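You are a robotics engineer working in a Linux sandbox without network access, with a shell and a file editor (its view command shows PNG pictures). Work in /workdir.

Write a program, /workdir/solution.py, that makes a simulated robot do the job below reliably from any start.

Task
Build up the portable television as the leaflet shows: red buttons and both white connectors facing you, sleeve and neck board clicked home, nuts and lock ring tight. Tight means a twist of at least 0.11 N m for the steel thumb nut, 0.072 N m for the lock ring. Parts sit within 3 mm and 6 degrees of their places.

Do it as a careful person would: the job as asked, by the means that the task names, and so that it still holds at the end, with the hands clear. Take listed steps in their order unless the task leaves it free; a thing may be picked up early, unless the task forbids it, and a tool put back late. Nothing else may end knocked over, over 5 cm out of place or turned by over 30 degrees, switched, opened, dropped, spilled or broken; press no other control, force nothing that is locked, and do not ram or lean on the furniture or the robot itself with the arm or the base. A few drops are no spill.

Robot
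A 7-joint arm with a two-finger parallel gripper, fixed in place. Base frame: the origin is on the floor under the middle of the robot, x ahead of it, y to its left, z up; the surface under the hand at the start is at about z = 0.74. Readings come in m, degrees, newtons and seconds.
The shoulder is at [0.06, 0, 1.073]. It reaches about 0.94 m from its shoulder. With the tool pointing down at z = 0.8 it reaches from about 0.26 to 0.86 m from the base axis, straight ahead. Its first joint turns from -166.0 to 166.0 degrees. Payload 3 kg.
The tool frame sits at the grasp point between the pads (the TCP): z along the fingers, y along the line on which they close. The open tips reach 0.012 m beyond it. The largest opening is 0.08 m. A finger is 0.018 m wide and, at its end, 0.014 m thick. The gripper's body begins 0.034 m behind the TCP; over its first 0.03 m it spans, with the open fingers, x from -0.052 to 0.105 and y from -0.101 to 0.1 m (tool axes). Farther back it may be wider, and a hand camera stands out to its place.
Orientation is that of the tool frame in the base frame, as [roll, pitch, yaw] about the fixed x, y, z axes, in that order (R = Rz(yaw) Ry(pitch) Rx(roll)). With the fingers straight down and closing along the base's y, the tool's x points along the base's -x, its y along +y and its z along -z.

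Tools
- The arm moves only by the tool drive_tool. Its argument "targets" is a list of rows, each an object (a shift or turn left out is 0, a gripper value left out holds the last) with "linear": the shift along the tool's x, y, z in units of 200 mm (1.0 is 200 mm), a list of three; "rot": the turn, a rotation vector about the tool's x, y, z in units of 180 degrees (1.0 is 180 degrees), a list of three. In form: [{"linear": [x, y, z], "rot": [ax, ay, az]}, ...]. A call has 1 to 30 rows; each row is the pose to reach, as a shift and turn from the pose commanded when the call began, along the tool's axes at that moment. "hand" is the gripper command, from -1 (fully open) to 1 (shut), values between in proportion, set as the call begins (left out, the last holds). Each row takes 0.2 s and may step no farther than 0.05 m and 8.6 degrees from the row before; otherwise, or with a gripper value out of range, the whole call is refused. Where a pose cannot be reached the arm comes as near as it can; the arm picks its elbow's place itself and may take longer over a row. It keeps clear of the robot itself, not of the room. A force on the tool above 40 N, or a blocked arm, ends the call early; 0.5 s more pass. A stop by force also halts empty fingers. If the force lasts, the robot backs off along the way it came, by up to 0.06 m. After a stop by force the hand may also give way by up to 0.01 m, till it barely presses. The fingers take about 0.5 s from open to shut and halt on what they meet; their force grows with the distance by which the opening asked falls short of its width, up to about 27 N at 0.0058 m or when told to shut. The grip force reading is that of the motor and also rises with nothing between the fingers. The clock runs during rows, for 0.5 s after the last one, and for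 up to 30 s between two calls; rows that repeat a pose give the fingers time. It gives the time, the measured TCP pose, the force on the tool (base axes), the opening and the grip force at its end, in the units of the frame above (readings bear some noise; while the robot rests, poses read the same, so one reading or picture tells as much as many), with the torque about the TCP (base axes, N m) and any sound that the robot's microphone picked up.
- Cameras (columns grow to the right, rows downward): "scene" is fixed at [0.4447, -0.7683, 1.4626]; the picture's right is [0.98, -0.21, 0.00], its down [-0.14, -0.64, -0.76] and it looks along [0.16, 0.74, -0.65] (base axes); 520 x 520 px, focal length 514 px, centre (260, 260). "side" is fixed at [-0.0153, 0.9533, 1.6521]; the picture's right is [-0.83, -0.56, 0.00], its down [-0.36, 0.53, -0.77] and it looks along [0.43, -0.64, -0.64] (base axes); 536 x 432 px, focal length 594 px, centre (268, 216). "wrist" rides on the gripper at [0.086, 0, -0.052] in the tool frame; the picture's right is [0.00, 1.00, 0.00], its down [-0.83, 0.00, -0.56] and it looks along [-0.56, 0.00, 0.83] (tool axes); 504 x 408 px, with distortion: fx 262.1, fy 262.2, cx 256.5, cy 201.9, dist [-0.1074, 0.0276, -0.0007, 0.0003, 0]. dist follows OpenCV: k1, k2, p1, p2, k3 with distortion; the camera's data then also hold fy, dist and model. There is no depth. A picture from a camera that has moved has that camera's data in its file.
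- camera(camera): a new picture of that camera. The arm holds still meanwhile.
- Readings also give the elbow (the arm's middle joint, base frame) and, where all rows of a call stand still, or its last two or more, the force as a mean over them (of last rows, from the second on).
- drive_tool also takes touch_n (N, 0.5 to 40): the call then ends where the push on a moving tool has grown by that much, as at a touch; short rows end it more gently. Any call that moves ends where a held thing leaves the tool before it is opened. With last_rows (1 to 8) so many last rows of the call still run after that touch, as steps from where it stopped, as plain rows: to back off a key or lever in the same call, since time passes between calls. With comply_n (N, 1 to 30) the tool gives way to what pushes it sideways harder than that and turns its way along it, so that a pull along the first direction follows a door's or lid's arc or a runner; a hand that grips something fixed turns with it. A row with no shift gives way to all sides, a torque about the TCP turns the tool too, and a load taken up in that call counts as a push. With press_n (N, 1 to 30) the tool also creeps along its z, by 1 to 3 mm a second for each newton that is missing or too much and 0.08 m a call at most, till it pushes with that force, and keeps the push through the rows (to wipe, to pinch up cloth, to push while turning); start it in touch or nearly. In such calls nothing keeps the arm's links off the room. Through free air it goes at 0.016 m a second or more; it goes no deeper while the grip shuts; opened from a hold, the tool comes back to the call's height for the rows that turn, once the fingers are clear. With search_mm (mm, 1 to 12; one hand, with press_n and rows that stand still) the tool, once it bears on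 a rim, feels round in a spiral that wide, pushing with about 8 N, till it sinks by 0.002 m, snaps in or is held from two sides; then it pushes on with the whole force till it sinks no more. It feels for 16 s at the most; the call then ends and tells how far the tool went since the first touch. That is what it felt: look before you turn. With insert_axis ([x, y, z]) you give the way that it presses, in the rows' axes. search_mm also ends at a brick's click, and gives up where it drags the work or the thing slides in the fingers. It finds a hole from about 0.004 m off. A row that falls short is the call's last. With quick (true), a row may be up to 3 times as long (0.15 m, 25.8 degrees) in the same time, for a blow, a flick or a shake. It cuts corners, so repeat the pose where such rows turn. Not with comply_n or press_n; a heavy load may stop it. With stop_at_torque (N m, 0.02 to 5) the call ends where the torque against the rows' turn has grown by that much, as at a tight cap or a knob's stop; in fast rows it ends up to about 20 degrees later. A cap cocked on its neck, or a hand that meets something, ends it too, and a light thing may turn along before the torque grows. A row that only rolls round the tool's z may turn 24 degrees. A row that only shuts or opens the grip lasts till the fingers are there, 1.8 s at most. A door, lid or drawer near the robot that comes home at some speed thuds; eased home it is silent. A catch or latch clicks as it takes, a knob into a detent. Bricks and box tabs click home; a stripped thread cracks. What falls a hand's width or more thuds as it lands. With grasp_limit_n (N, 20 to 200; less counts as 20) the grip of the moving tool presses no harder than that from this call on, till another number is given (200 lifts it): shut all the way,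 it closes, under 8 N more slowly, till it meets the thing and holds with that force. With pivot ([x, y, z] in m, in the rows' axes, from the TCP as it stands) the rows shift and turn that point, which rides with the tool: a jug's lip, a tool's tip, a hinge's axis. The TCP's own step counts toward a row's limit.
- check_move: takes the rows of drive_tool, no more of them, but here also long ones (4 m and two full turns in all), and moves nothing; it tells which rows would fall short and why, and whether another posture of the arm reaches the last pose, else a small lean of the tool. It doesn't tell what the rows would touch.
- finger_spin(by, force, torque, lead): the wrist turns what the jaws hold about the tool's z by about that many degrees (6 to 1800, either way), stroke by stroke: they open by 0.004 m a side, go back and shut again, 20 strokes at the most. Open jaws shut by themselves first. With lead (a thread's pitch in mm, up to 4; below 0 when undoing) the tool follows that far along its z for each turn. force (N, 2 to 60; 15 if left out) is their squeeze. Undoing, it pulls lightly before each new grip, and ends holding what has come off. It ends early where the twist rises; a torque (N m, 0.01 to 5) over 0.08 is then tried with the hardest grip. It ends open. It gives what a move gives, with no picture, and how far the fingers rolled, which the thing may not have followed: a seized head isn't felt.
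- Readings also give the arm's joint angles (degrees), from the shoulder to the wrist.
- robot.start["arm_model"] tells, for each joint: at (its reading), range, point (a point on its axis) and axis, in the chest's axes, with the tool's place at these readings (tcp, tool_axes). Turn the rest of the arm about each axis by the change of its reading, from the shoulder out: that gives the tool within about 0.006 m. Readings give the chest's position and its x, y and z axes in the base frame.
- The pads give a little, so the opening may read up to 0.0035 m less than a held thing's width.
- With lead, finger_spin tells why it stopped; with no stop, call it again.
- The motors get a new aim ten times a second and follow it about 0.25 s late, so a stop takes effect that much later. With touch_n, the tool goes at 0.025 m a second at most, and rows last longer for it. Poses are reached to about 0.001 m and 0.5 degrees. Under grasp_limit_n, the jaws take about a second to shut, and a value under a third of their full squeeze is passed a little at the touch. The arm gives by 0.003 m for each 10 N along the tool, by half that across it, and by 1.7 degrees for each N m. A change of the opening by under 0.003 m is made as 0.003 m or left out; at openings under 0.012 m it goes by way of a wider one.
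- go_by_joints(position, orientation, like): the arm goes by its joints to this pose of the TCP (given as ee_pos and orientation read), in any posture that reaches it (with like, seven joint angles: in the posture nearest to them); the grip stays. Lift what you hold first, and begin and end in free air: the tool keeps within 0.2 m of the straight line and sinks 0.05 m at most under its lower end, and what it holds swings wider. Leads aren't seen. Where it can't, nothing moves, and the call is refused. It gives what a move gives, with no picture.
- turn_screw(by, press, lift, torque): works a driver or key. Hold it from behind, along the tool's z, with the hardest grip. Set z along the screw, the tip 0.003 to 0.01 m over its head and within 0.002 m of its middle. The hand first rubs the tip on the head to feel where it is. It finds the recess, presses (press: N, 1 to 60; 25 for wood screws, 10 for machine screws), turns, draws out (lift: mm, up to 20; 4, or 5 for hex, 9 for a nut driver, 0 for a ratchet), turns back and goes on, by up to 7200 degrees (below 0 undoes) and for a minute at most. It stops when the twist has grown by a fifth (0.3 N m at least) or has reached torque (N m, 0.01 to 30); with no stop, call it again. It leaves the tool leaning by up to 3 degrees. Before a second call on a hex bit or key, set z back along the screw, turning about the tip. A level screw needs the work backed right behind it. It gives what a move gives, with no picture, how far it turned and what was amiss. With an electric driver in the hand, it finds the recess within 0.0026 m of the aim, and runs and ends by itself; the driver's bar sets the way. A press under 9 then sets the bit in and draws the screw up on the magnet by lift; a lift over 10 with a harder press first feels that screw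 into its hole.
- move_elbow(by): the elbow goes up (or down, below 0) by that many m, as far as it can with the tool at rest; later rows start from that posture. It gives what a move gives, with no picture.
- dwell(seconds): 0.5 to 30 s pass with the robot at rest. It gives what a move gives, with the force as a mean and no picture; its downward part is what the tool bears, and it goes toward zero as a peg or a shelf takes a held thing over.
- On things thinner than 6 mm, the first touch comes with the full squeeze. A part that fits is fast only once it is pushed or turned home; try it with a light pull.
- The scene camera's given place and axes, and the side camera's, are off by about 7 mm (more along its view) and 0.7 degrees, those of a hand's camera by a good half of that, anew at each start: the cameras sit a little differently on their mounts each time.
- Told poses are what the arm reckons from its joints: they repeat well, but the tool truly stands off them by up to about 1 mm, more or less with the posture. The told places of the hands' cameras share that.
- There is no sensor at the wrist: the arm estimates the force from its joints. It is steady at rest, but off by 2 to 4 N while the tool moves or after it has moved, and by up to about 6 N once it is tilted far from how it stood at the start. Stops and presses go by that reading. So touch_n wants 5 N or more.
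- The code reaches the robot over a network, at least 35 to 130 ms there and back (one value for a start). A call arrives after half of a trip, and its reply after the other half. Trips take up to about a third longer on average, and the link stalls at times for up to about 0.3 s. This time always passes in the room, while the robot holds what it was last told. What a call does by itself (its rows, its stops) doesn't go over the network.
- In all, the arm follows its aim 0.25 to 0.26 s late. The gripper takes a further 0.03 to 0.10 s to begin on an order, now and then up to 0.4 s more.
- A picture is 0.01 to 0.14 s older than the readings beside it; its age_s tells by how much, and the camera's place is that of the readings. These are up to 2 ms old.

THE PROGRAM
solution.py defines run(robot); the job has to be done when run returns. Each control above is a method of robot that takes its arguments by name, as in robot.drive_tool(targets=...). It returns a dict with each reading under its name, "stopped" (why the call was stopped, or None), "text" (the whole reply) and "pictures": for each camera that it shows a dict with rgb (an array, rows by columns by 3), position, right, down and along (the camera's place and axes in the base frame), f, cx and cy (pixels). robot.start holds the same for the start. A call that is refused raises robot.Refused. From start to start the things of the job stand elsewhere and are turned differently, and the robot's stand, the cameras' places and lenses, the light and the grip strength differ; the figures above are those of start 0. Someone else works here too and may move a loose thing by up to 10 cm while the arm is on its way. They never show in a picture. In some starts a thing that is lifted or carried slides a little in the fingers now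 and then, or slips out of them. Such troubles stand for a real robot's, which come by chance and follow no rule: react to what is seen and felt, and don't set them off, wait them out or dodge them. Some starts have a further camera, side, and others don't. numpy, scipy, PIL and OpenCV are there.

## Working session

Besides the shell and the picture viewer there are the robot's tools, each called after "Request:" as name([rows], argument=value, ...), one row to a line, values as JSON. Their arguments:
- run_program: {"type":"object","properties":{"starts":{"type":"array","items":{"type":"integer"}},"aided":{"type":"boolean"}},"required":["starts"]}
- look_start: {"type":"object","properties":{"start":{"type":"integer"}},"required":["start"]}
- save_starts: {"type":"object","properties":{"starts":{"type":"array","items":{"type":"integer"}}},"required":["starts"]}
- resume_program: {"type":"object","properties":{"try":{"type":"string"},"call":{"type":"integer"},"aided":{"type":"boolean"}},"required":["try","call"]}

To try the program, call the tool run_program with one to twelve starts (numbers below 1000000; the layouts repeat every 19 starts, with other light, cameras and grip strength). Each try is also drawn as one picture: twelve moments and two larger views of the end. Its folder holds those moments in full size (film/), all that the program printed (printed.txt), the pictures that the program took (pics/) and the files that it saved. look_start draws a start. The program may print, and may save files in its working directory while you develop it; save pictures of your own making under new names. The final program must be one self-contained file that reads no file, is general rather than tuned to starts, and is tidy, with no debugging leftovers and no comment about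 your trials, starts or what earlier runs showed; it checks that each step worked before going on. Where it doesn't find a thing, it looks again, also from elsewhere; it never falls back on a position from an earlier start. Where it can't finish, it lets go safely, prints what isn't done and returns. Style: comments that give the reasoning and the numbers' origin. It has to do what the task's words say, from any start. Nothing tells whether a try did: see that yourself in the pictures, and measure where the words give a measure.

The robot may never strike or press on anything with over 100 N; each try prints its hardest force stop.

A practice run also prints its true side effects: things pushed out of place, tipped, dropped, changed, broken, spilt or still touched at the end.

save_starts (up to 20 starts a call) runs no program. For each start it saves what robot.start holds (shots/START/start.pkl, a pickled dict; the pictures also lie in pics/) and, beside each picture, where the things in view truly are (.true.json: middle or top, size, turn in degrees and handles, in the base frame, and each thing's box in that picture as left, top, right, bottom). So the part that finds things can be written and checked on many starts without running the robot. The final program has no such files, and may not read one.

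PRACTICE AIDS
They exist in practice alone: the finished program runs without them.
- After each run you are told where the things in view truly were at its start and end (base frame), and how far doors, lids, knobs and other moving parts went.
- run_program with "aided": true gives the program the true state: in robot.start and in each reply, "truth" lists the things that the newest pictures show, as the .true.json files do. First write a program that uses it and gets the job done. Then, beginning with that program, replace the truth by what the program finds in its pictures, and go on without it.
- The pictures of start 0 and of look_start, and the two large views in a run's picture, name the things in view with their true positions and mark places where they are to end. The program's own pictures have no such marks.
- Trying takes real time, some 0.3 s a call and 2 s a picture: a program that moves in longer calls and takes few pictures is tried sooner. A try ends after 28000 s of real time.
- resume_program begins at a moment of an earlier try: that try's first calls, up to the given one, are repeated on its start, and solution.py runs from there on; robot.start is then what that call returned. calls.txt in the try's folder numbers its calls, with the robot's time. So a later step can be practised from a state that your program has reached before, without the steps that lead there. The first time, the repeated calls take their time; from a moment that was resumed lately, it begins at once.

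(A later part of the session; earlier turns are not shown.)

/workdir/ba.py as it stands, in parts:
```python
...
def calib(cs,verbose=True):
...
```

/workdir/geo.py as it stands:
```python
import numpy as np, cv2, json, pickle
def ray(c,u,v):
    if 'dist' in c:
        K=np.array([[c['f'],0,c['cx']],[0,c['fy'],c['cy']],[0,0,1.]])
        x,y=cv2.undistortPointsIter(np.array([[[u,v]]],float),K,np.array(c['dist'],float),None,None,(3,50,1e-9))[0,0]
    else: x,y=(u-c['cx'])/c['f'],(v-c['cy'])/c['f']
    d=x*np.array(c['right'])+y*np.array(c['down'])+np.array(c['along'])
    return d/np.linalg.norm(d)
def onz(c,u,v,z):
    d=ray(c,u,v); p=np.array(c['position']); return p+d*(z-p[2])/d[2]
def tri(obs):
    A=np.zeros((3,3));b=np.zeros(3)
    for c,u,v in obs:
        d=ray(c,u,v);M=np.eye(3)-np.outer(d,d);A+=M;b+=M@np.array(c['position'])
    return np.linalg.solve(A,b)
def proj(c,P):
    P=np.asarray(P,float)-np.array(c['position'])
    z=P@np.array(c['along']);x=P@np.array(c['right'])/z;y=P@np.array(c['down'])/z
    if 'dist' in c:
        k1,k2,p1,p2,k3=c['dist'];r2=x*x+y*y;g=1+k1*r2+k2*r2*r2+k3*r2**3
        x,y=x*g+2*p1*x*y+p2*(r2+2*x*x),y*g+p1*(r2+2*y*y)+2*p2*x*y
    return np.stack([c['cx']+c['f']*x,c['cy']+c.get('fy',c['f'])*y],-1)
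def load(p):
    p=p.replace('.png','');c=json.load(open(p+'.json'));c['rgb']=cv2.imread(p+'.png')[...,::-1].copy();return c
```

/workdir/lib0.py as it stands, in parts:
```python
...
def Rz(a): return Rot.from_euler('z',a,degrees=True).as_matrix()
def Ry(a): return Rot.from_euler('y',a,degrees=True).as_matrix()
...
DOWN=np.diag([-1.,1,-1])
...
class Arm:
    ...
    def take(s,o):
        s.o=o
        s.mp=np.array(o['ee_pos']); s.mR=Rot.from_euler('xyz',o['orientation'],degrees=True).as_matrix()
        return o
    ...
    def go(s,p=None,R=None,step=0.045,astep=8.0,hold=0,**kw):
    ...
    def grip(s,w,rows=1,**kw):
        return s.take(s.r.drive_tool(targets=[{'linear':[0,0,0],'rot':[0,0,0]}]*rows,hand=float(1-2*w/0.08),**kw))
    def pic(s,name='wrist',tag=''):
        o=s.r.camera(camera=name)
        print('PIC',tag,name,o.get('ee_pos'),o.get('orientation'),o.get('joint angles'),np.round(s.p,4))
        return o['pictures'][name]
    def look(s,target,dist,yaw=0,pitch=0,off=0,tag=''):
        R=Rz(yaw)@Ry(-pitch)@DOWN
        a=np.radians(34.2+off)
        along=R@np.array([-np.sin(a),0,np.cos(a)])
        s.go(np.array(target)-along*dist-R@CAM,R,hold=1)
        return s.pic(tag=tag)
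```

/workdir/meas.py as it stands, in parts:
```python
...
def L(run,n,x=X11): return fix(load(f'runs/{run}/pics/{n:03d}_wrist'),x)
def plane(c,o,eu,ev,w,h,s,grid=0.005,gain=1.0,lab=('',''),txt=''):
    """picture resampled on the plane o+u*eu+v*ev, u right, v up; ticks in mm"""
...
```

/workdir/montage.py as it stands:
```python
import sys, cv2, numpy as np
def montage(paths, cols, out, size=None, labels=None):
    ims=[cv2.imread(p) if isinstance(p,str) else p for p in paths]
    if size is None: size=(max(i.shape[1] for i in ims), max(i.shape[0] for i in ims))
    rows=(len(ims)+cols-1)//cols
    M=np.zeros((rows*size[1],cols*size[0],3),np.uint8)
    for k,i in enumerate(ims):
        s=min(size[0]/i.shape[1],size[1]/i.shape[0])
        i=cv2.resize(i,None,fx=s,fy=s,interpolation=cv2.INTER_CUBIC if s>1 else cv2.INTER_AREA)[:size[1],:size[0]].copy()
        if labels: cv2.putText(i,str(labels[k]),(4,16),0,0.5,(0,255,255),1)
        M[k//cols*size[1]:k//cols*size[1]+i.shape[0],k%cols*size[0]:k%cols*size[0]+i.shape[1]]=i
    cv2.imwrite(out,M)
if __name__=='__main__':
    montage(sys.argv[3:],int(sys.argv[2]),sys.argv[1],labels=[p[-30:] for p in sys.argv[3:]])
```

View /workdir/tmp/a.png

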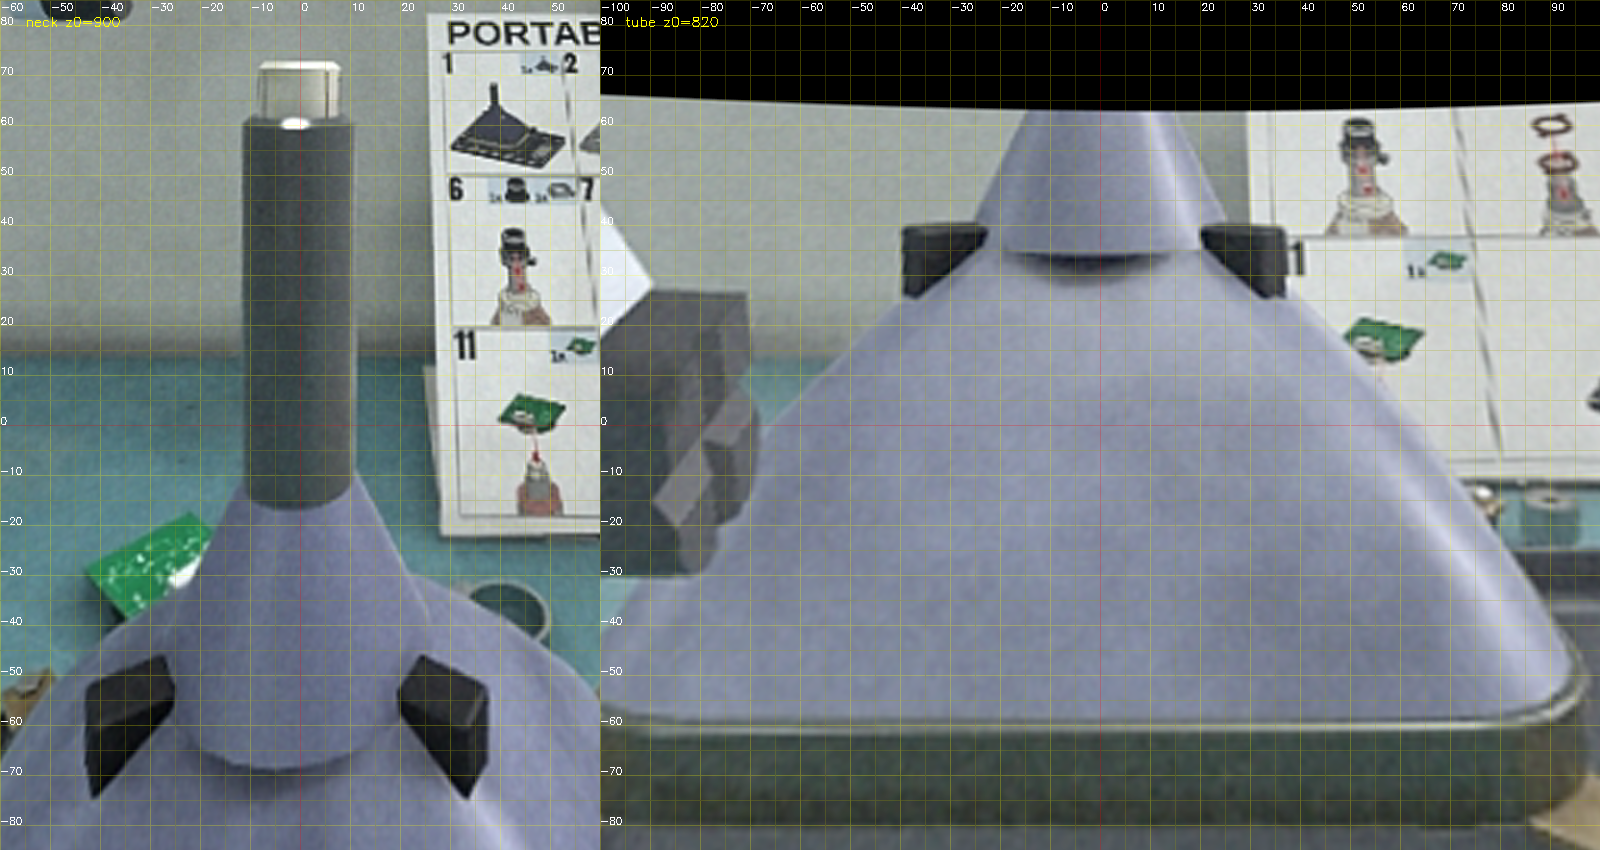

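View /workdir/tmp/b.png

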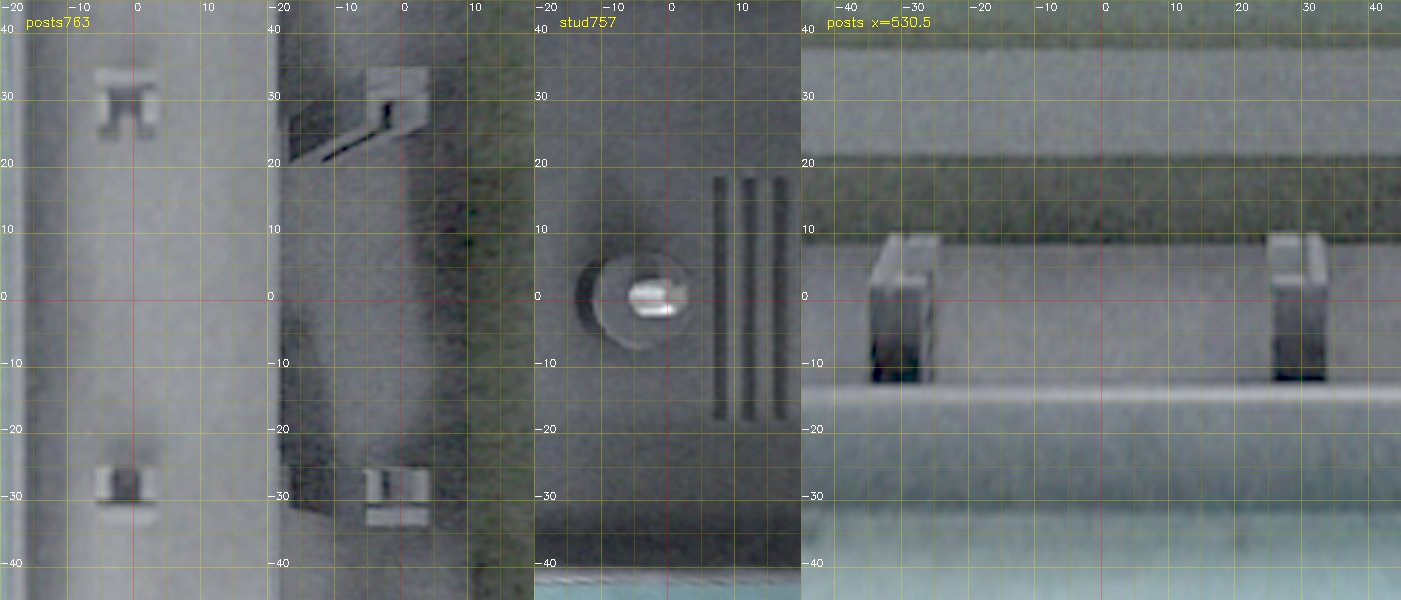

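```bash
cd /workdir
cat > solution.py <<'E'
exec(open('/workdir/lib0.py').read())
def run(robot):
    a=Arm(robot)
    sc=robot.start['pictures']['scene']; print(sc['position'],sc['along'],sc['f'])
    a.go([0.45,0.0,1.10])
    C=[0.62,-0.23,0.75]
    for yaw,pitch,d in [(0,0,0.40),(0,-30,0.36),(100,-15,0.38),(0,10,0.42),(-100,-10,0.40)]:
        a.look(C,d,yaw,pitch,-5,'cal')
    a.look(C,0.4,0,0,-5,'cal')
    a.go([0.42,-0.05,0.95],DOWN)
    for tag,P in (('nb',[0.439,-0.052,0.752]),('clamp',[0.365,-0.234,0.745]),('lock',[0.487,-0.438,0.745])):
        a.go([P[0],P[1],0.87],DOWN)
        a.look(P,0.12,0,-30,0,tag)
        a.look(P,0.12,0,10,5,tag)
        if tag!='lock':
            a.look(P,0.12,90,10,5,tag)
            a.look(P,0.12,-90,10,5,tag)
    a.go([0.45,-0.35,0.95],DOWN)
    a.go([0.45,-0.2,1.1],DOWN)
    # hand in front of the scene camera
    al=np.array(sc['along']); P=np.array(sc['position'])+al*0.45+np.array(sc['down'])*0.09
    yaw=np.degrees(np.arctan2(al[1],al[0]))
    print(P,yaw)
    el=np.degrees(np.arcsin(-al[2]))
    z=np.array(sc['down']); 
    for y in (al,np.array(sc['right'])*-1):
        R=np.array([np.cross(y,z),y,z]).T
        a.go(P,R); print(a.o['text']); a.pic('scene')
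    a.grip(0.0,3); a.pic('scene'); a.pic('wrist')
E
```

```text
(no output)
```

Request:
save_starts(starts=[23,42,61,80,99,118])

```text
shots/23: start.pkl, pics/000_scene.true.json, pics/000_wrist.true.json, pics/000_side.true.json
shots/42: start.pkl, pics/000_scene.true.json, pics/000_wrist.true.json, pics/000_side.true.json
shots/61: start.pkl, pics/000_scene.true.json, pics/000_wrist.true.json, pics/000_side.true.json
shots/80: start.pkl, pics/000_scene.true.json, pics/000_wrist.true.json, pics/000_side.true.json
shots/99: start.pkl, pics/000_scene.true.json, pics/000_wrist.true.json, pics/000_side.true.json
shots/118: start.pkl, pics/000_scene.true.json, pics/000_wrist.true.json, pics/000_side.true.json
```

```bash
cd /workdir; python3 -c "
from geo import *
for s in (0,4,11,23,42,61,80,99,118):
    c=load(f'shots/{s}/pics/000_wrist');g=cv2.cvtColor(c['rgb'],7).astype(np.float32)
    f=lambda s:np.percentile(np.hypot(*np.gradient(cv2.GaussianBlur(g,(0,0),s))),99.5)
    sc=load(f'shots/{s}/pics/000_scene')
    print(s,round(f(0.6)/f(2),2),g.mean().round(),sc['position'],sc['along'],sc['f'])
"
```

```text
0 1.83 123.0 [0.4447, -0.7683, 1.4626] [0.1584, 0.7394, -0.6544] 514.0
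4 2.2 92.0 [0.0793, -0.5614, 1.5185] [0.5092, 0.5036, -0.6979] 497.6
11 2.37 137.0 [0.2654, -0.8148, 1.4662] [0.4039, 0.6463, -0.6474] 544.0
23 2.51 113.0 [0.2616, -0.7183, 1.4801] [0.369, 0.635, -0.6787] 511.6
42 2.18 117.0 [0.1458, 0.5763, 1.5254] [0.4074, -0.5581, -0.7229] 481.0
61 2.04 133.0 [-0.0911, -0.8629, 1.6444] [0.5177, 0.5997, -0.6101] 703.3
80 1.82 174.0 [0.4132, -0.6147, 1.6482] [0.2091, 0.536, -0.8179] 473.4
99 2.34 139.0 [0.0438, -0.8432, 1.7728] [0.4165, 0.5788, -0.7011] 713.1
118 2.1 145.0 [0.2916, -0.5573, 1.6541] [0.3221, 0.4663, -0.8239] 478.0
```

Request:
run_program(starts=[23])

```text
start 23: the program ran to its end; ended at 69 s after 46 calls; force stops 0; side effects: none; picture: runs/006_start23/film.png
truly, at the start (base frame, m): oval speaker middle [0.694, 0.32, 0.754], turned 165.0 degrees; button board middle [0.711, -0.27, 0.768], turned -90.0 degrees; degaussing loop middle [0.539, 0.321, 0.744], turned 82.0 degrees; deflection yoke middle [0.828, 0.239, 0.766], turned 165.0 degrees; yoke clamp middle [0.365, -0.234, 0.745], turned 117.0 degrees; purity ring middle [0.635, -0.31, 0.761], turned -90.0 degrees; purity ring middle [0.555, -0.24, 0.761], turned -90.0 degrees; four-pole ring middle [0.555, -0.38, 0.761], turned -90.0 degrees; four-pole ring middle [0.634, -0.24, 0.761], turned -93.0 degrees; six-pole ring middle [0.554, -0.31, 0.761], turned -92.0 degrees; six-pole ring middle [0.635, -0.38, 0.761], turned -90.0 degrees; steel thumb nut middle [0.773, 0.079, 0.748], turned -135.0 degrees; steel thumb nut middle [0.584, -0.441, 0.748], turned -151.0 degrees; magnet sleeve middle [0.763, -0.398, 0.755], turned -84.0 degrees; lock ring middle [0.487, -0.439, 0.745], turned -4.0 degrees; neck board middle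 [0.439, -0.052, 0.751], turned 61.0 degrees
truly, at the end (base frame, m): oval speaker middle [0.694, 0.32, 0.754], turned 165.0 degrees; button board middle [0.711, -0.27, 0.768], turned -90.0 degrees; degaussing loop middle [0.539, 0.321, 0.744], turned 82.0 degrees; deflection yoke middle [0.828, 0.239, 0.766], turned 165.0 degrees; yoke clamp middle [0.365, -0.234, 0.745], turned 117.0 degrees; purity ring middle [0.635, -0.31, 0.761], turned -90.0 degrees; purity ring middle [0.555, -0.24, 0.761], turned -90.0 degrees; four-pole ring middle [0.555, -0.379, 0.761], turned -91.0 degrees; four-pole ring middle [0.634, -0.24, 0.761], turned -93.0 degrees; six-pole ring middle [0.554, -0.31, 0.761], turned -92.0 degrees; six-pole ring middle [0.635, -0.38, 0.761], turned -90.0 degrees; steel thumb nut middle [0.773, 0.079, 0.748], turned -135.0 degrees; steel thumb nut middle [0.584, -0.441, 0.748], turned -151.0 degrees; magnet sleeve middle [0.763, -0.398, 0.755], turned -84.0 degrees; lock ring middle [0.487, -0.439, 0.745], turned -4.0 degrees; neck board middle [0.439, -0.052, 0.751], turned 61.0 degrees
[ 0.2616 -0.7183  1.4801] [ 0.369   0.635  -0.6787] 511.6
PIC cal wrist None None None [ 0.5109 -0.23    1.0472]
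PIC cal wrist None None None [ 0.6735 -0.23    1.0219]
PIC cal wrist None None None [ 0.6241 -0.2532  1.0459]
PIC cal wrist None None None [ 0.4483 -0.23    1.0392]
PIC cal wrist None None None [ 0.6297 -0.175   1.0616]
PIC cal wrist None None None [ 0.5109 -0.23    1.0472]
PIC nb wrist None None None [ 0.4787 -0.052   0.7836]
PIC nb wrist None None None [ 0.4419 -0.052   0.7941]
PIC nb wrist None None None [ 0.439  -0.0491  0.7941]
PIC nb wrist None None None [ 0.439  -0.0549  0.7941]
PIC clamp wrist None None None [ 0.4047 -0.234   0.7766]
PIC clamp wrist None None None [ 0.3679 -0.234   0.7871]
PIC clamp wrist None None None [ 0.365  -0.2311  0.7871]
PIC clamp wrist None None None [ 0.365  -0.2369  0.7871]
PIC lock wrist None None None [ 0.5267 -0.438   0.7766]
PIC lock wrist None None None [ 0.4899 -0.438   0.7871]
[ 0.39696  -0.485371  1.108589] 59.83902763607636
time: 64.0
ee_pos: [0.3979, -0.4854, 1.1086]
orientation: [-137.2, 0.0, 149.6]
wrist_force: [0.4, -0.4, 1.0]
torque: [0.04, 0.04, 0.07]
opening: 0.0802
grip_force: 0.0
joint angles: [32.0, 6.4, -79.5, 118.4, -43.5, 55.4, 7.6]
elbow: [0.145, -0.0421, 1.3851]
joints allow a turn about the tool's z of: [180.0, -210.0]
chest position: [0.0002, 0.0002, 1.0728]
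chest axes: [[1.0, 0.0, -0.0002], [0.0, 1.0, -0.0001], [0.0002, 0.0001, 1.0]]
PIC  scene None None None [ 0.397  -0.4854  1.1086]
time: 67.1
ee_pos: [0.3975, -0.4853, 1.109]
orientation: [179.8, -42.8, -119.9]
wrist_force: [-0.4, -0.9, 0.3]
torque: [0.17, 0.04, 0.01]
opening: 0.0802
grip_force: 0.1
joint angles: [24.0, 3.6, -70.6, 118.2, -46.4, 57.0, -81.1]
elbow: [0.1348, -0.0521, 1.387]
joints allow a turn about the tool's z of: [270.0, -120.0]
chest position: [-0.0001, 0.0001, 1.0728]
chest axes: [[1.0, 0.0, 0.0], [0.0, 1.0, 0.0], [0.0, 0.0, 1.0]]
PIC  scene None None None [ 0.397  -0.4854  1.1086]
PIC  scene None None None [ 0.397  -0.4854  1.1086]
PIC  wrist None None None [ 0.397  -0.4854  1.1086]
```

```bash
cd /workdir; ls runs/006_start23/pics/ | grep png | tr '\n' ' '; python3 -c "
from meas import *
from montage import montage
fs=sorted(glob.glob('runs/006_start23/pics/*wrist.png'));cs=[load(f) for f in fs]
calib(cs[:7]);x=calib(cs[:-1])[0]
ss=sorted(glob.glob('runs/006_start23/pics/*scene.png'))[1:]
ims=[]
for f,p,e,k in zip(ss,([0.3979,-0.4854,1.1086],[0.3975,-0.4853,1.109],[0.3975,-0.4853,1.109]),([-137.2,0,149.6],[179.8,-42.8,-119.9],[179.8,-42.8,-119.9]),(0,1,1)):
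    R=Rot.from_euler('xyz',e,degrees=True).as_matrix()
    ims.append(plane(load(f),np.array(p)-0.1*R[:,2],R[:,k],-R[:,2],0.30,0.26,0.0005,grid=0.01))
cv2.imwrite('tmp/a.png',np.hstack(ims))
montage([cv2.imread(f)[110:310,150:360] for f in fs[7:17]],5,'tmp/b.png',(378,360),[f[-13:] for f in fs[7:17]])
"

```

```text
000_scene.png 000_side.png 000_wrist.png 003_wrist.png 005_wrist.png 008_wrist.png 011_wrist.png 013_wrist.png 016_wrist.png 020_wrist.png 023_wrist.png 025_wrist.png 028_wrist.png 032_wrist.png 034_wrist.png 037_wrist.png 040_wrist.png 043_wrist.png 046_wrist.png 051_scene.png 053_scene.png 055_scene.png 056_wrist.png 610 x [-0.713 -3.212 -3.306 -0.062  0.4    0.15 ] med 0.145 sd [0.316 0.268 0.882 0.035 0.037 0.04 ]
671 x [-1.087 -3.146 -3.874 -0.061  0.443  0.15 ] med 0.15 sd [0.06  0.126 0.495 0.029 0.013 0.034]
```

View /workdir/tmp/a.png

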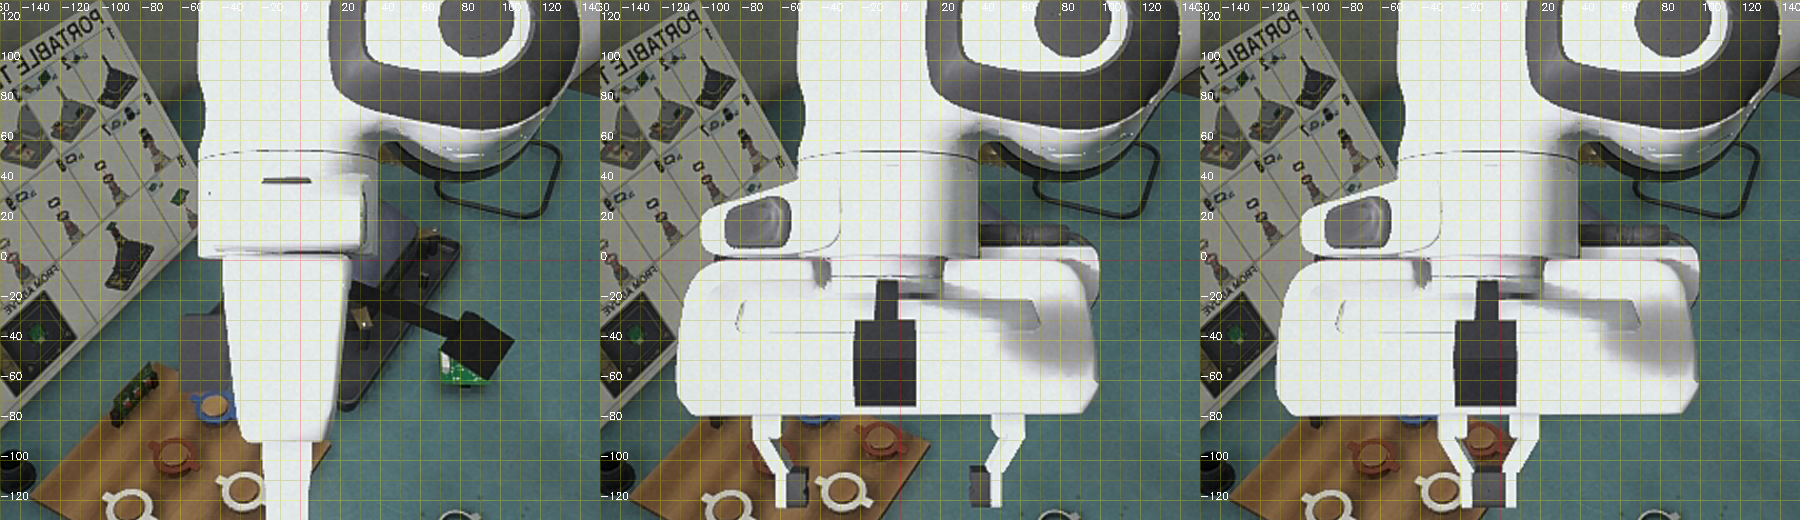

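View /workdir/tmp/b.png

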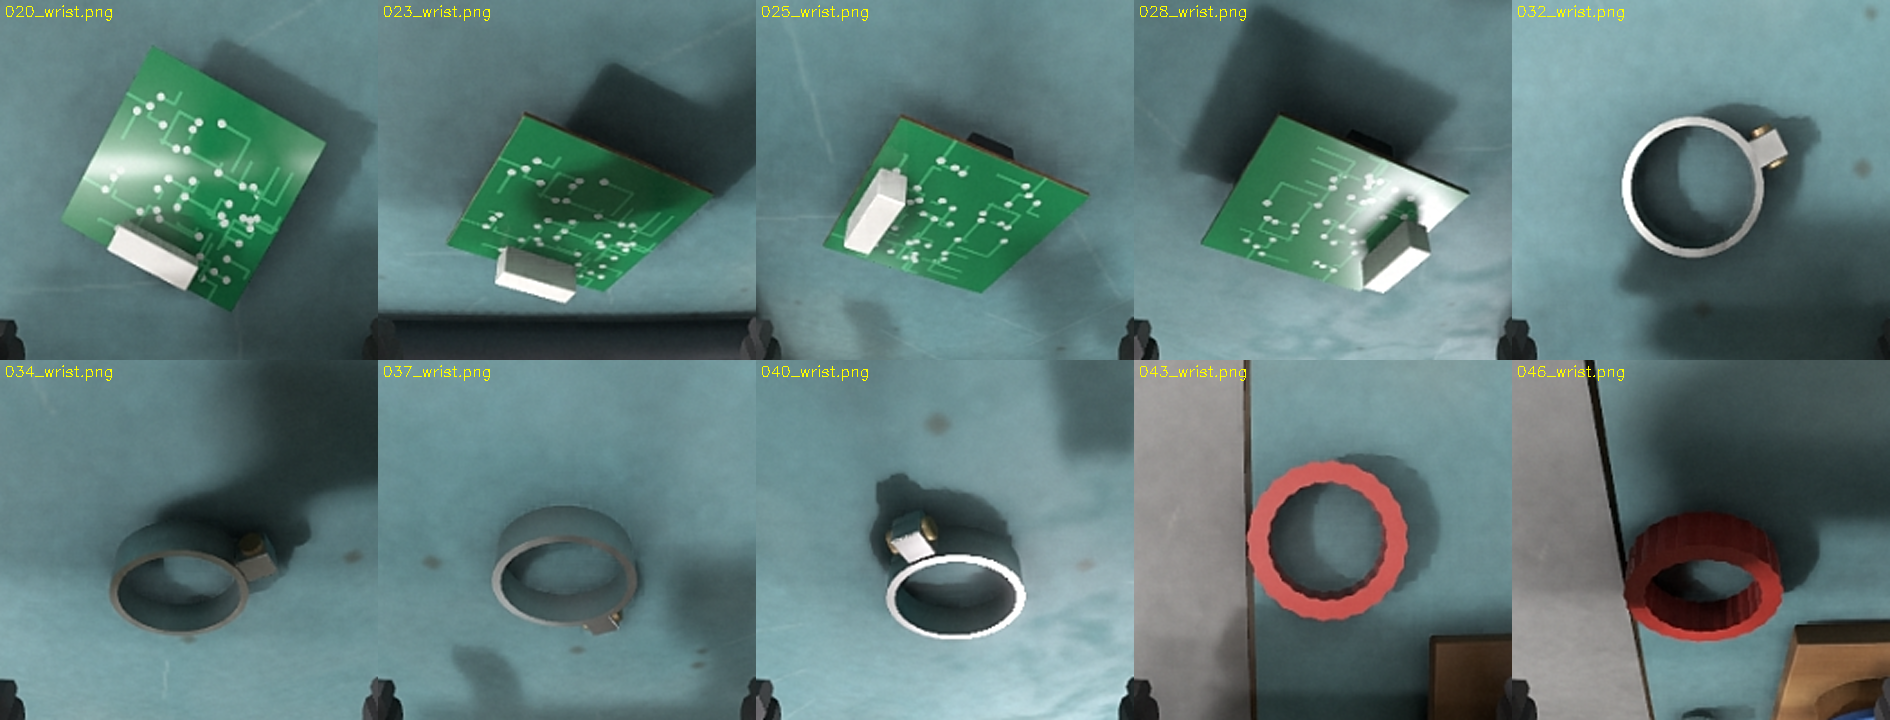

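```bash
cd /workdir
python3 -c "
from meas import *
from montage import montage
X23=[-0.9,-3.15,-3.6,-0.06,0.43,0.15]
c={n:L('006_start23',n,X23) for n in (20,23,25,28,32,34,37,40,43,46,56)}
d={n:L('004_start11',n) for n in (42,44,49,57,59,61,64,66)}
def tp(c,o,yaw,w,h,s,**k): a=np.radians(yaw); return plane(c,o,[np.cos(a),np.sin(a),0],[-np.sin(a),np.cos(a),0],w,h,s,**k)
s=0.00016
r1=[tp(c[20],[.439,-.052,.7556],61,.07,.07,s,txt='nb 755.6'),tp(c[25],[.439,-.052,.7556],61,.07,.07,s),tp(c[25],[.439,-.052,.763],61,.07,.07,s,txt='763'),tp(c[32],[.365,-.234,.75],117,.07,.07,s,txt='clamp750')]
r2=[tp(d[64],[.711,.295,.792],142,.07,.07,s,txt='yoke792'),tp(d[49],[.626,-.538,.7695],0,.07,.07,s,txt='sleeve769.5',gain=1.8),tp(d[42],[.555,-.41,.7626],0,.07,.07,s,txt='ring'),tp(c[43],[.487,-.439,.751],0,.07,.07,s,txt='lock751')]
cv2.imwrite('tmp/a.png',np.vstack([np.hstack(r1),np.hstack(r2)]))
g=lambda im:(255*(im[...,::-1]/255.)**.5).astype(np.uint8)
montage([g(c[56]['rgb'][255:385,190:330]),g(L('004_start11',30)['rgb'][270:370,80:190]),g(L('004_start11',61)['rgb'][270:370,330:440])],3,'tmp/b.png',(500,460))
"

```

```text
(no output)
```

View /workdir/tmp/a.png

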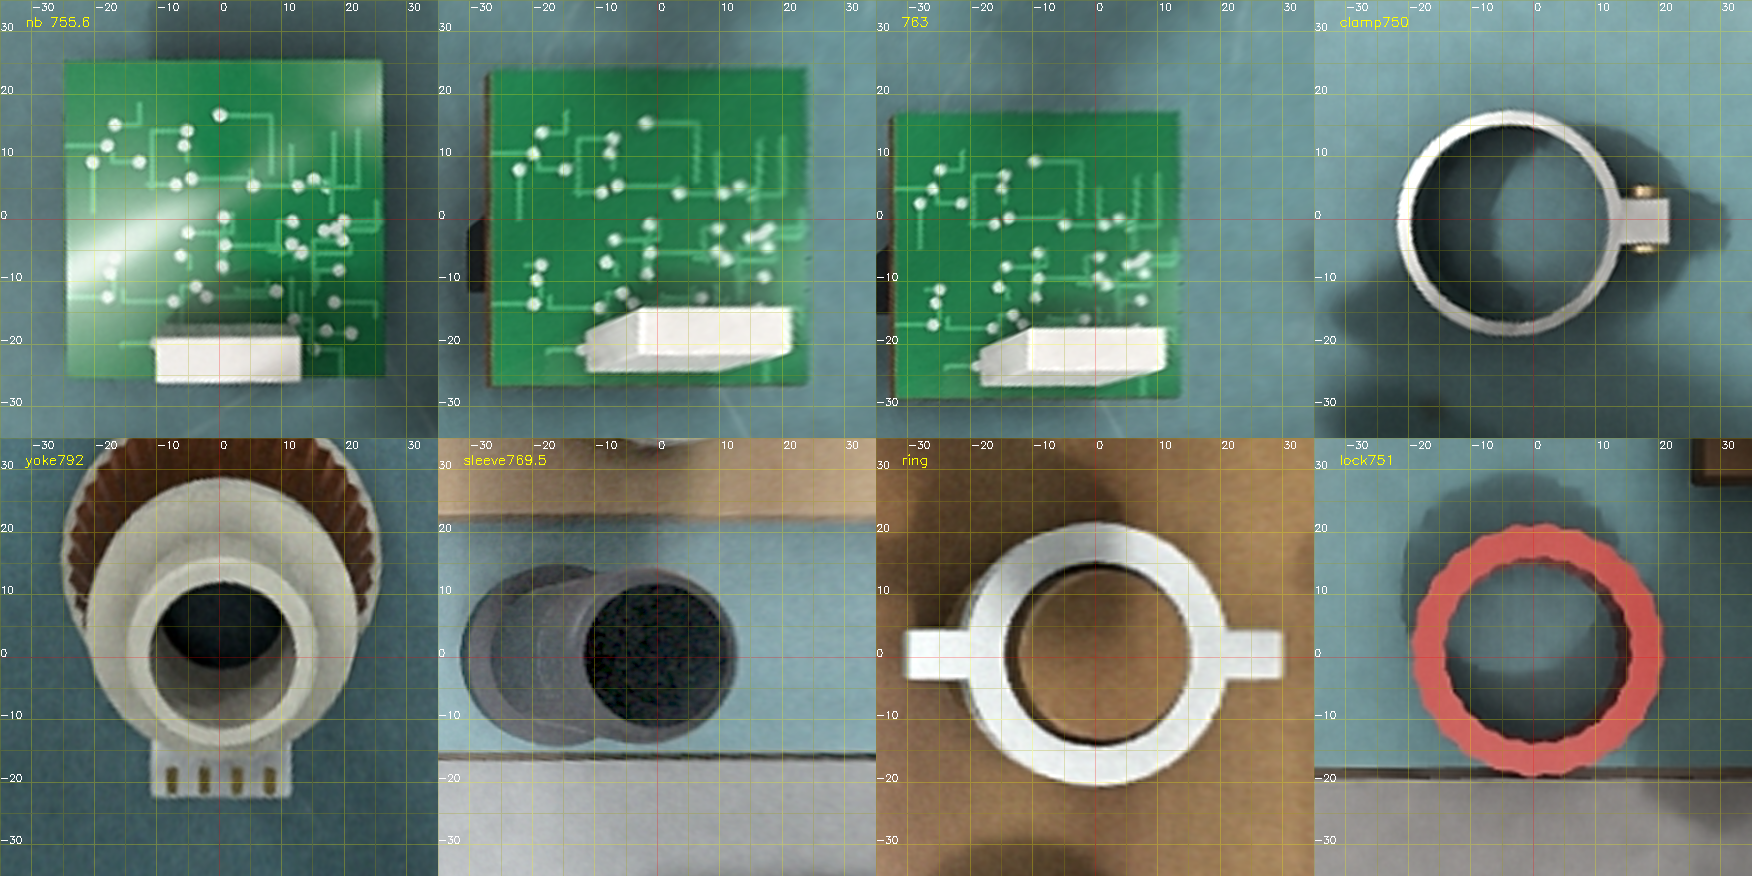

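View /workdir/tmp/b.png

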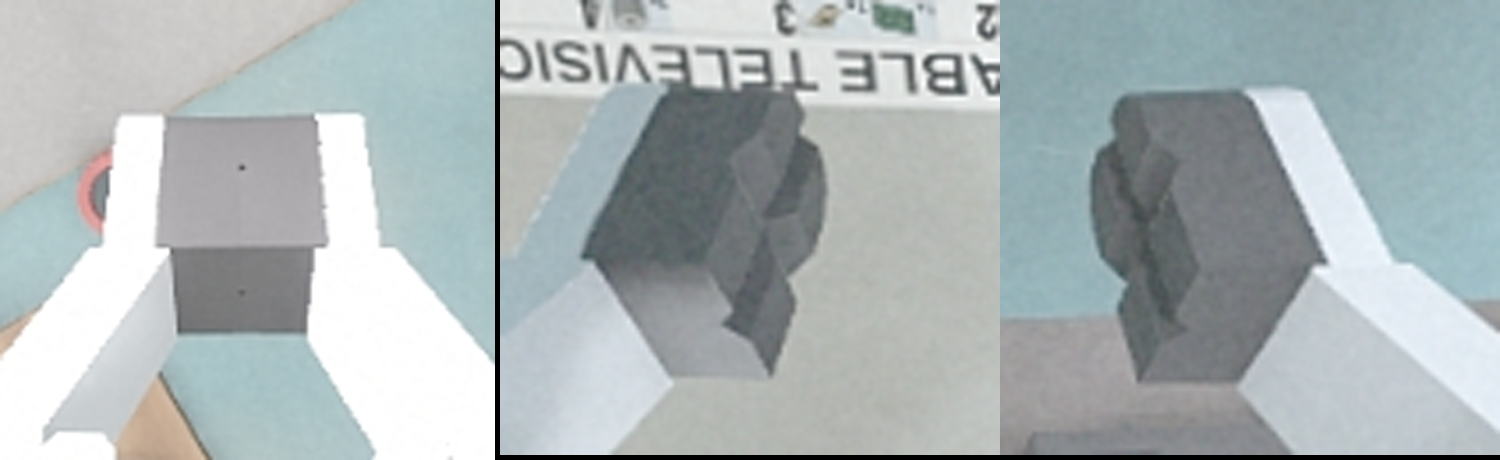

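```bash
cd /workdir
cat > solution.py <<'E'
exec(open('/workdir/lib0.py').read())
np.set_printoptions(precision=2,suppress=True,linewidth=200)
def run(robot):
    a=Arm(robot)
    def rep(tag):
        e=a.o; 
        s=f"{tag} err {(a.mp-a.p)*1000} rot {np.degrees(Rot.from_matrix(a.R.T@a.mR).as_rotvec())}"
        a.take(robot.dwell(seconds=0.6)); s+=f" -> {(a.mp-a.p)*1000} {np.degrees(Rot.from_matrix(a.R.T@a.mR).as_rotvec())}"
        c=robot.camera(camera='wrist')['pictures']['wrist']
        print(s,'cam',a.mR.T@(c['position']-a.mp)*1000,a.mR.T@c['along']*1000,'F',e['wrist_force'],e['torque'],e['joint angles'])
    rep('start')
    for p,yaw,lean in (([.42,0,.9],0,0),([.42,0.002,.9],0,0),([.42,0.0025,.9],0,0),([.42,0.0025,.899],0,0),([.42,0.1,.80],90,0),([.42,0.1,.80],175,0),([.45,0.1,.82],180,52),([.45,0.1,1.05],180,52),([.625,-0.08,1.0],180,52),([.625,-0.08,1.05],180,0),([.625,-0.08,1.05],90,0),([.625,-0.08,1.0],0,0)):
        a.go(p,Ry(-lean)@Rz(yaw)@DOWN); rep(str((p,yaw,lean)))
    a.go([.625,0.1,1.05],Rz(90)@DOWN); a.go([.80,0.1,1.0],Ry(-40)@Rz(180)@DOWN)
    for x in (0.92,0.935,0.945,0.95,0.96):
        d=a.R.T@(np.array([x,0.08,0.765])-a.p)/0.2
        t=time.time(); o=robot.check_move(targets=[{'linear':list(d),'rot':[0,0,0]}]); print(x,o,time.time()-t)
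    a.go([.90,0.08,0.80]); rep('far')
    a.go([.94,0.08,0.765]); rep('far')
    a.go([.80,0.1,1.0]); rep('back')
    a.go([.5,0.1,1.0],Rz(90)@DOWN); a.go([.5,0.1,1.0],DOWN); rep('back')
E
```

```text
(no output)
```

Request:
run_program(starts=[11])

```text
start 11: the program ran to its end; ended at 65 s after 58 calls; force stops 0; side effects: none; picture: runs/007_start11/film.png
truly, at the start (base frame, m): oval speaker middle [0.723, 0.158, 0.754], turned -171.0 degrees; button board middle [0.711, -0.37, 0.768], turned -90.0 degrees; degaussing loop middle [0.54, 0.203, 0.744], turned 99.0 degrees; deflection yoke middle [0.711, 0.295, 0.766], turned 142.0 degrees; yoke clamp middle [0.772, -0.141, 0.745], turned 47.0 degrees; purity ring middle [0.635, -0.41, 0.761], turned -90.0 degrees; purity ring middle [0.555, -0.34, 0.761], turned -90.0 degrees; four-pole ring middle [0.555, -0.48, 0.761], turned -90.0 degrees; four-pole ring middle [0.635, -0.34, 0.761], turned -90.0 degrees; six-pole ring middle [0.555, -0.41, 0.761], turned -90.0 degrees; six-pole ring middle [0.635, -0.48, 0.761], turned -90.0 degrees; steel thumb nut middle [0.637, -0.297, 0.748], turned 34.0 degrees; steel thumb nut middle [0.77, -0.213, 0.748], turned -143.0 degrees; magnet sleeve middle [0.626, -0.538, 0.755], turned 9.0 degrees; lock ring middle [0.763, -0.395, 0.745], turned -57.0 degrees; neck board middle [0.79, -0.002, 0.751], turned -43.0 degrees
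truly, at the end (base frame, m): oval speaker middle [0.723, 0.158, 0.754], turned -171.0 degrees; button board middle [0.711, -0.37, 0.768], turned -90.0 degrees; degaussing loop middle [0.54, 0.203, 0.744], turned 99.0 degrees; deflection yoke middle [0.711, 0.295, 0.766], turned 142.0 degrees; yoke clamp middle [0.772, -0.141, 0.745], turned 47.0 degrees; purity ring middle [0.635, -0.41, 0.761], turned -90.0 degrees; purity ring middle [0.555, -0.34, 0.761], turned -90.0 degrees; four-pole ring middle [0.555, -0.48, 0.761], turned -90.0 degrees; four-pole ring middle [0.635, -0.34, 0.761], turned -90.0 degrees; six-pole ring middle [0.555, -0.41, 0.761], turned -90.0 degrees; six-pole ring middle [0.635, -0.48, 0.761], turned -90.0 degrees; steel thumb nut middle [0.637, -0.297, 0.748], turned 34.0 degrees; steel thumb nut middle [0.77, -0.213, 0.748], turned -143.0 degrees; magnet sleeve middle [0.626, -0.538, 0.755], turned 9.0 degrees; lock ring middle [0.763, -0.395, 0.745], turned -57.0 degrees; neck board middle [0.79, -0.002, 0.751], turned -43.0 degrees
2  0.  -0.1] cam [ 86.1   -0.27 -52.1 ] [-562.11    1.33  827.11] F [-1.9, 0.5, -3.5] [-0.09, -0.27, 0.3] [117.0, -15.1, -122.7, 118.5, -15.3, 54.2, 2.6]
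0.92 {'stopped': None, 'text': 'every row is in reach', 'every row is in reach': '', 'pictures': {}} 0.11665511131286621
0.935 {'stopped': None, 'text': 'every row is in reach', 'every row is in reach': '', 'pictures': {}} 0.09004092216491699
0.945 {'stopped': None, 'text': 'would fall short: row 1 (row 1: joint 1, 2 at its end (1 is at the shoulder); short by 0.008 m and 0.0 degrees; another posture of the arm reaches the last pose)', 'would fall short': 'row 1 (row 1: joint 1, 2 at its end (1 is at the shoulder); short by 0.008 m and 0.0 degrees; another posture of the arm reaches the last pose)', 'pictures': {}} 0.22040534019470215
0.95 {'stopped': None, 'text': 'would fall short: row 1 (row 1: joint 1, 2 at its end (1 is at the shoulder); short by 0.015 m and 0.0 degrees; no clear posture reaches the last pose from here)', 'would fall short': 'row 1 (row 1: joint 1, 2 at its end (1 is at the shoulder); short by 0.015 m and 0.0 degrees; no clear posture reaches the last pose from here)', 'pictures': {}} 0.24581575393676758
0.96 {'stopped': None, 'text': 'would fall short: row 1 (row 1: joint 1, 2 at its end (1 is at the shoulder); short by 0.028 m and 0.0 degrees; no clear posture reaches the last pose from here)', 'would fall short': 'row 1 (row 1: joint 1, 2 at its end (1 is at the shoulder); short by 0.028 m and 0.0 degrees; no clear posture reaches the last pose from here)', 'pictures': {}} 0.2174239158630371
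far err [-0.1 -0.3  0.1] rot [-0.07 -0.1  -0.15] -> [ 0.  -0.4  0. ] [-0.14  0.   -0.08] cam [ 86.44   0.44 -52.14] [-562.75   -2.31  826.54] F [-2.2, 0.3, -0.9] [0.15, -0.14, 0.16] [154.7, -79.3, -131.2, 63.6, -94.9, 28.1, -126.8]
far err [-1.8 -0.6  0.7] rot [ 0.26 -0.   -0.08] -> [-1.9 -0.6  0.8] [ 0.36  0.1  -0.08] cam [ 86.53   0.48 -51.99] [-562.3    -1.29  826.91] F [-1.1, 1.0, -1.0] [0.11, 0.12, 0.2] [163.7, -98.8, -113.1, 36.0, -98.1, 32.8, -146.6]
back err [-0.2 -0.5 -0.5] rot [-0.16  0.1   0.08] -> [ 0.1 -0.1 -0.2] [-0.  0. -0.] cam [ 86.29   0.4  -52.13] [-561.92   -1.6   827.11] F [-0.3, -0.8, -0.5] [0.2, 0.13, 0.42] [130.1, -57.5, -107.2, 100.4, -96.1, 43.5, -118.7]
back err [ 0.2 -0.5 -0.1] rot [0.1 0.  0.3] -> [ 0.1 -0.2 -0.1] [0.1 0.  0. ] cam [ 86.4    0.01 -52.2 ] [-561.8     1.84  827.2 ] F [0.7, 0.5, -0.6] [-0.11, 0.16, 0.18] [82.3, -28.6, -67.6, 140.6, -32.5, 55.8, 37.4]
```

```bash
cd /workdir; cat $(ls -d runs/*_start11 | tail -1)/printed.txt | head -8
```

```text
start err [0. 0. 0.] rot [0. 0. 0.] -> [ 0.  -0.2  0. ] [0. 0. 0.] cam [ 86.3  -0.6 -52.3] [-562.1    1.9  827.1] F [0.0, 0.0, 0.0] [0.0, 0.0, 0.0] [1.5, -8.7, -4.9, 135.6, -0.9, 53.1, -2.8]
([0.42, 0, 0.9], 0, 0) err [ 0.1 -0.5  0. ] rot [-0.  -0.1  0. ] -> [ 0.2 -0.5  0.2] [-0. -0.  0.] cam [ 86.4  -0.5 -52. ] [-561.9    1.9  827.2] F [0.3, 2.0, 0.1] [-0.23, 0.05, 0.15] [2.4, -12.9, -2.8, 163.2, -1.3, 29.6, 0.8]
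([0.42, 0.002, 0.9], 0, 0) err [ 0.  -0.2  0. ] rot [-0.   0.  -0.1] -> [ 0.  -0.3  0.1] [-0. -0.  0.] cam [ 86.   -0.7 -52.1] [-562.1    2.2  827.1] F [0.5, 1.6, -0.2] [-0.1, 0.07, 0.18] [2.6, -12.9, -2.6, 163.1, -1.2, 29.8, 1.1]
([0.42, 0.0025, 0.9], 0, 0) err [ 0.  -0.8  0. ] rot [-0. -0.  0.] -> [ 0.  -0.8  0.1] [-0. -0.  0.] cam [ 86.   -0.7 -52.1] [-562.1    2.1  827.1] F [0.4, 1.7, -0.3] [-0.09, 0.08, 0.18] [2.6, -12.9, -2.6, 163.1, -1.2, 29.8, 1.0]
([0.42, 0.0025, 0.899], 0, 0) err [ 0.4 -0.9  0. ] rot [-0. -0.  0.] -> [ 0.4 -0.9  0.2] [-0. -0.  0.] cam [ 86.3  -0.5 -52. ] [-562.2    2.   827. ] F [0.1, 1.7, 0.2] [-0.04, -0.01, 0.19] [2.6, -12.7, -2.7, 163.1, -1.2, 29.6, 1.0]
([0.42, 0.1, 0.8], 90, 0) err [-0.2 -0.4  0.5] rot [ 0.1 -0.2 -0.3] -> [ 0.1 -0.2  0.2] [ 0.1 -0.2 -0.2] cam [ 86.52   0.11 -52.2 ] [-564.12   -0.64  825.68] F [0.2, 0.4, -1.9] [0.18, -0.04, 0.05] [11.8, 9.8, 3.1, 159.9, -2.3, 10.2, -73.2]
([0.42, 0.1, 0.8], 175, 0) err [ 0.1 -0.6  0.2] rot [-0.1  0.1  0. ] -> [ 0.1 -0.7  0.3] [-0.1  0.1  0. ] cam [ 86.34   0.28 -52.45] [-562.06   -1.28  827.12] F [0.3, -1.5, -1.5] [0.19, 0.18, -0.05] [-7.5, 10.7, 18.5, 159.3, -18.5, 11.0, -146.1]
([0.45, 0.1, 0.82], 180, 52) err [ 0.3  0.1 -0.1] rot [0.14 0.   0.12] -> [ 0.2 -0.3  0.5] [-0.06 -0.1   0.12] cam [ 86.56   0.27 -51.99] [-562.4    -2.22  826.9 ] F [-0.7, -2.2, -1.3] [0.48, 0.16, 0.43] [-48.9, 18.3, 59.7, 160.1, -156.5, 46.5, -23.5]
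```

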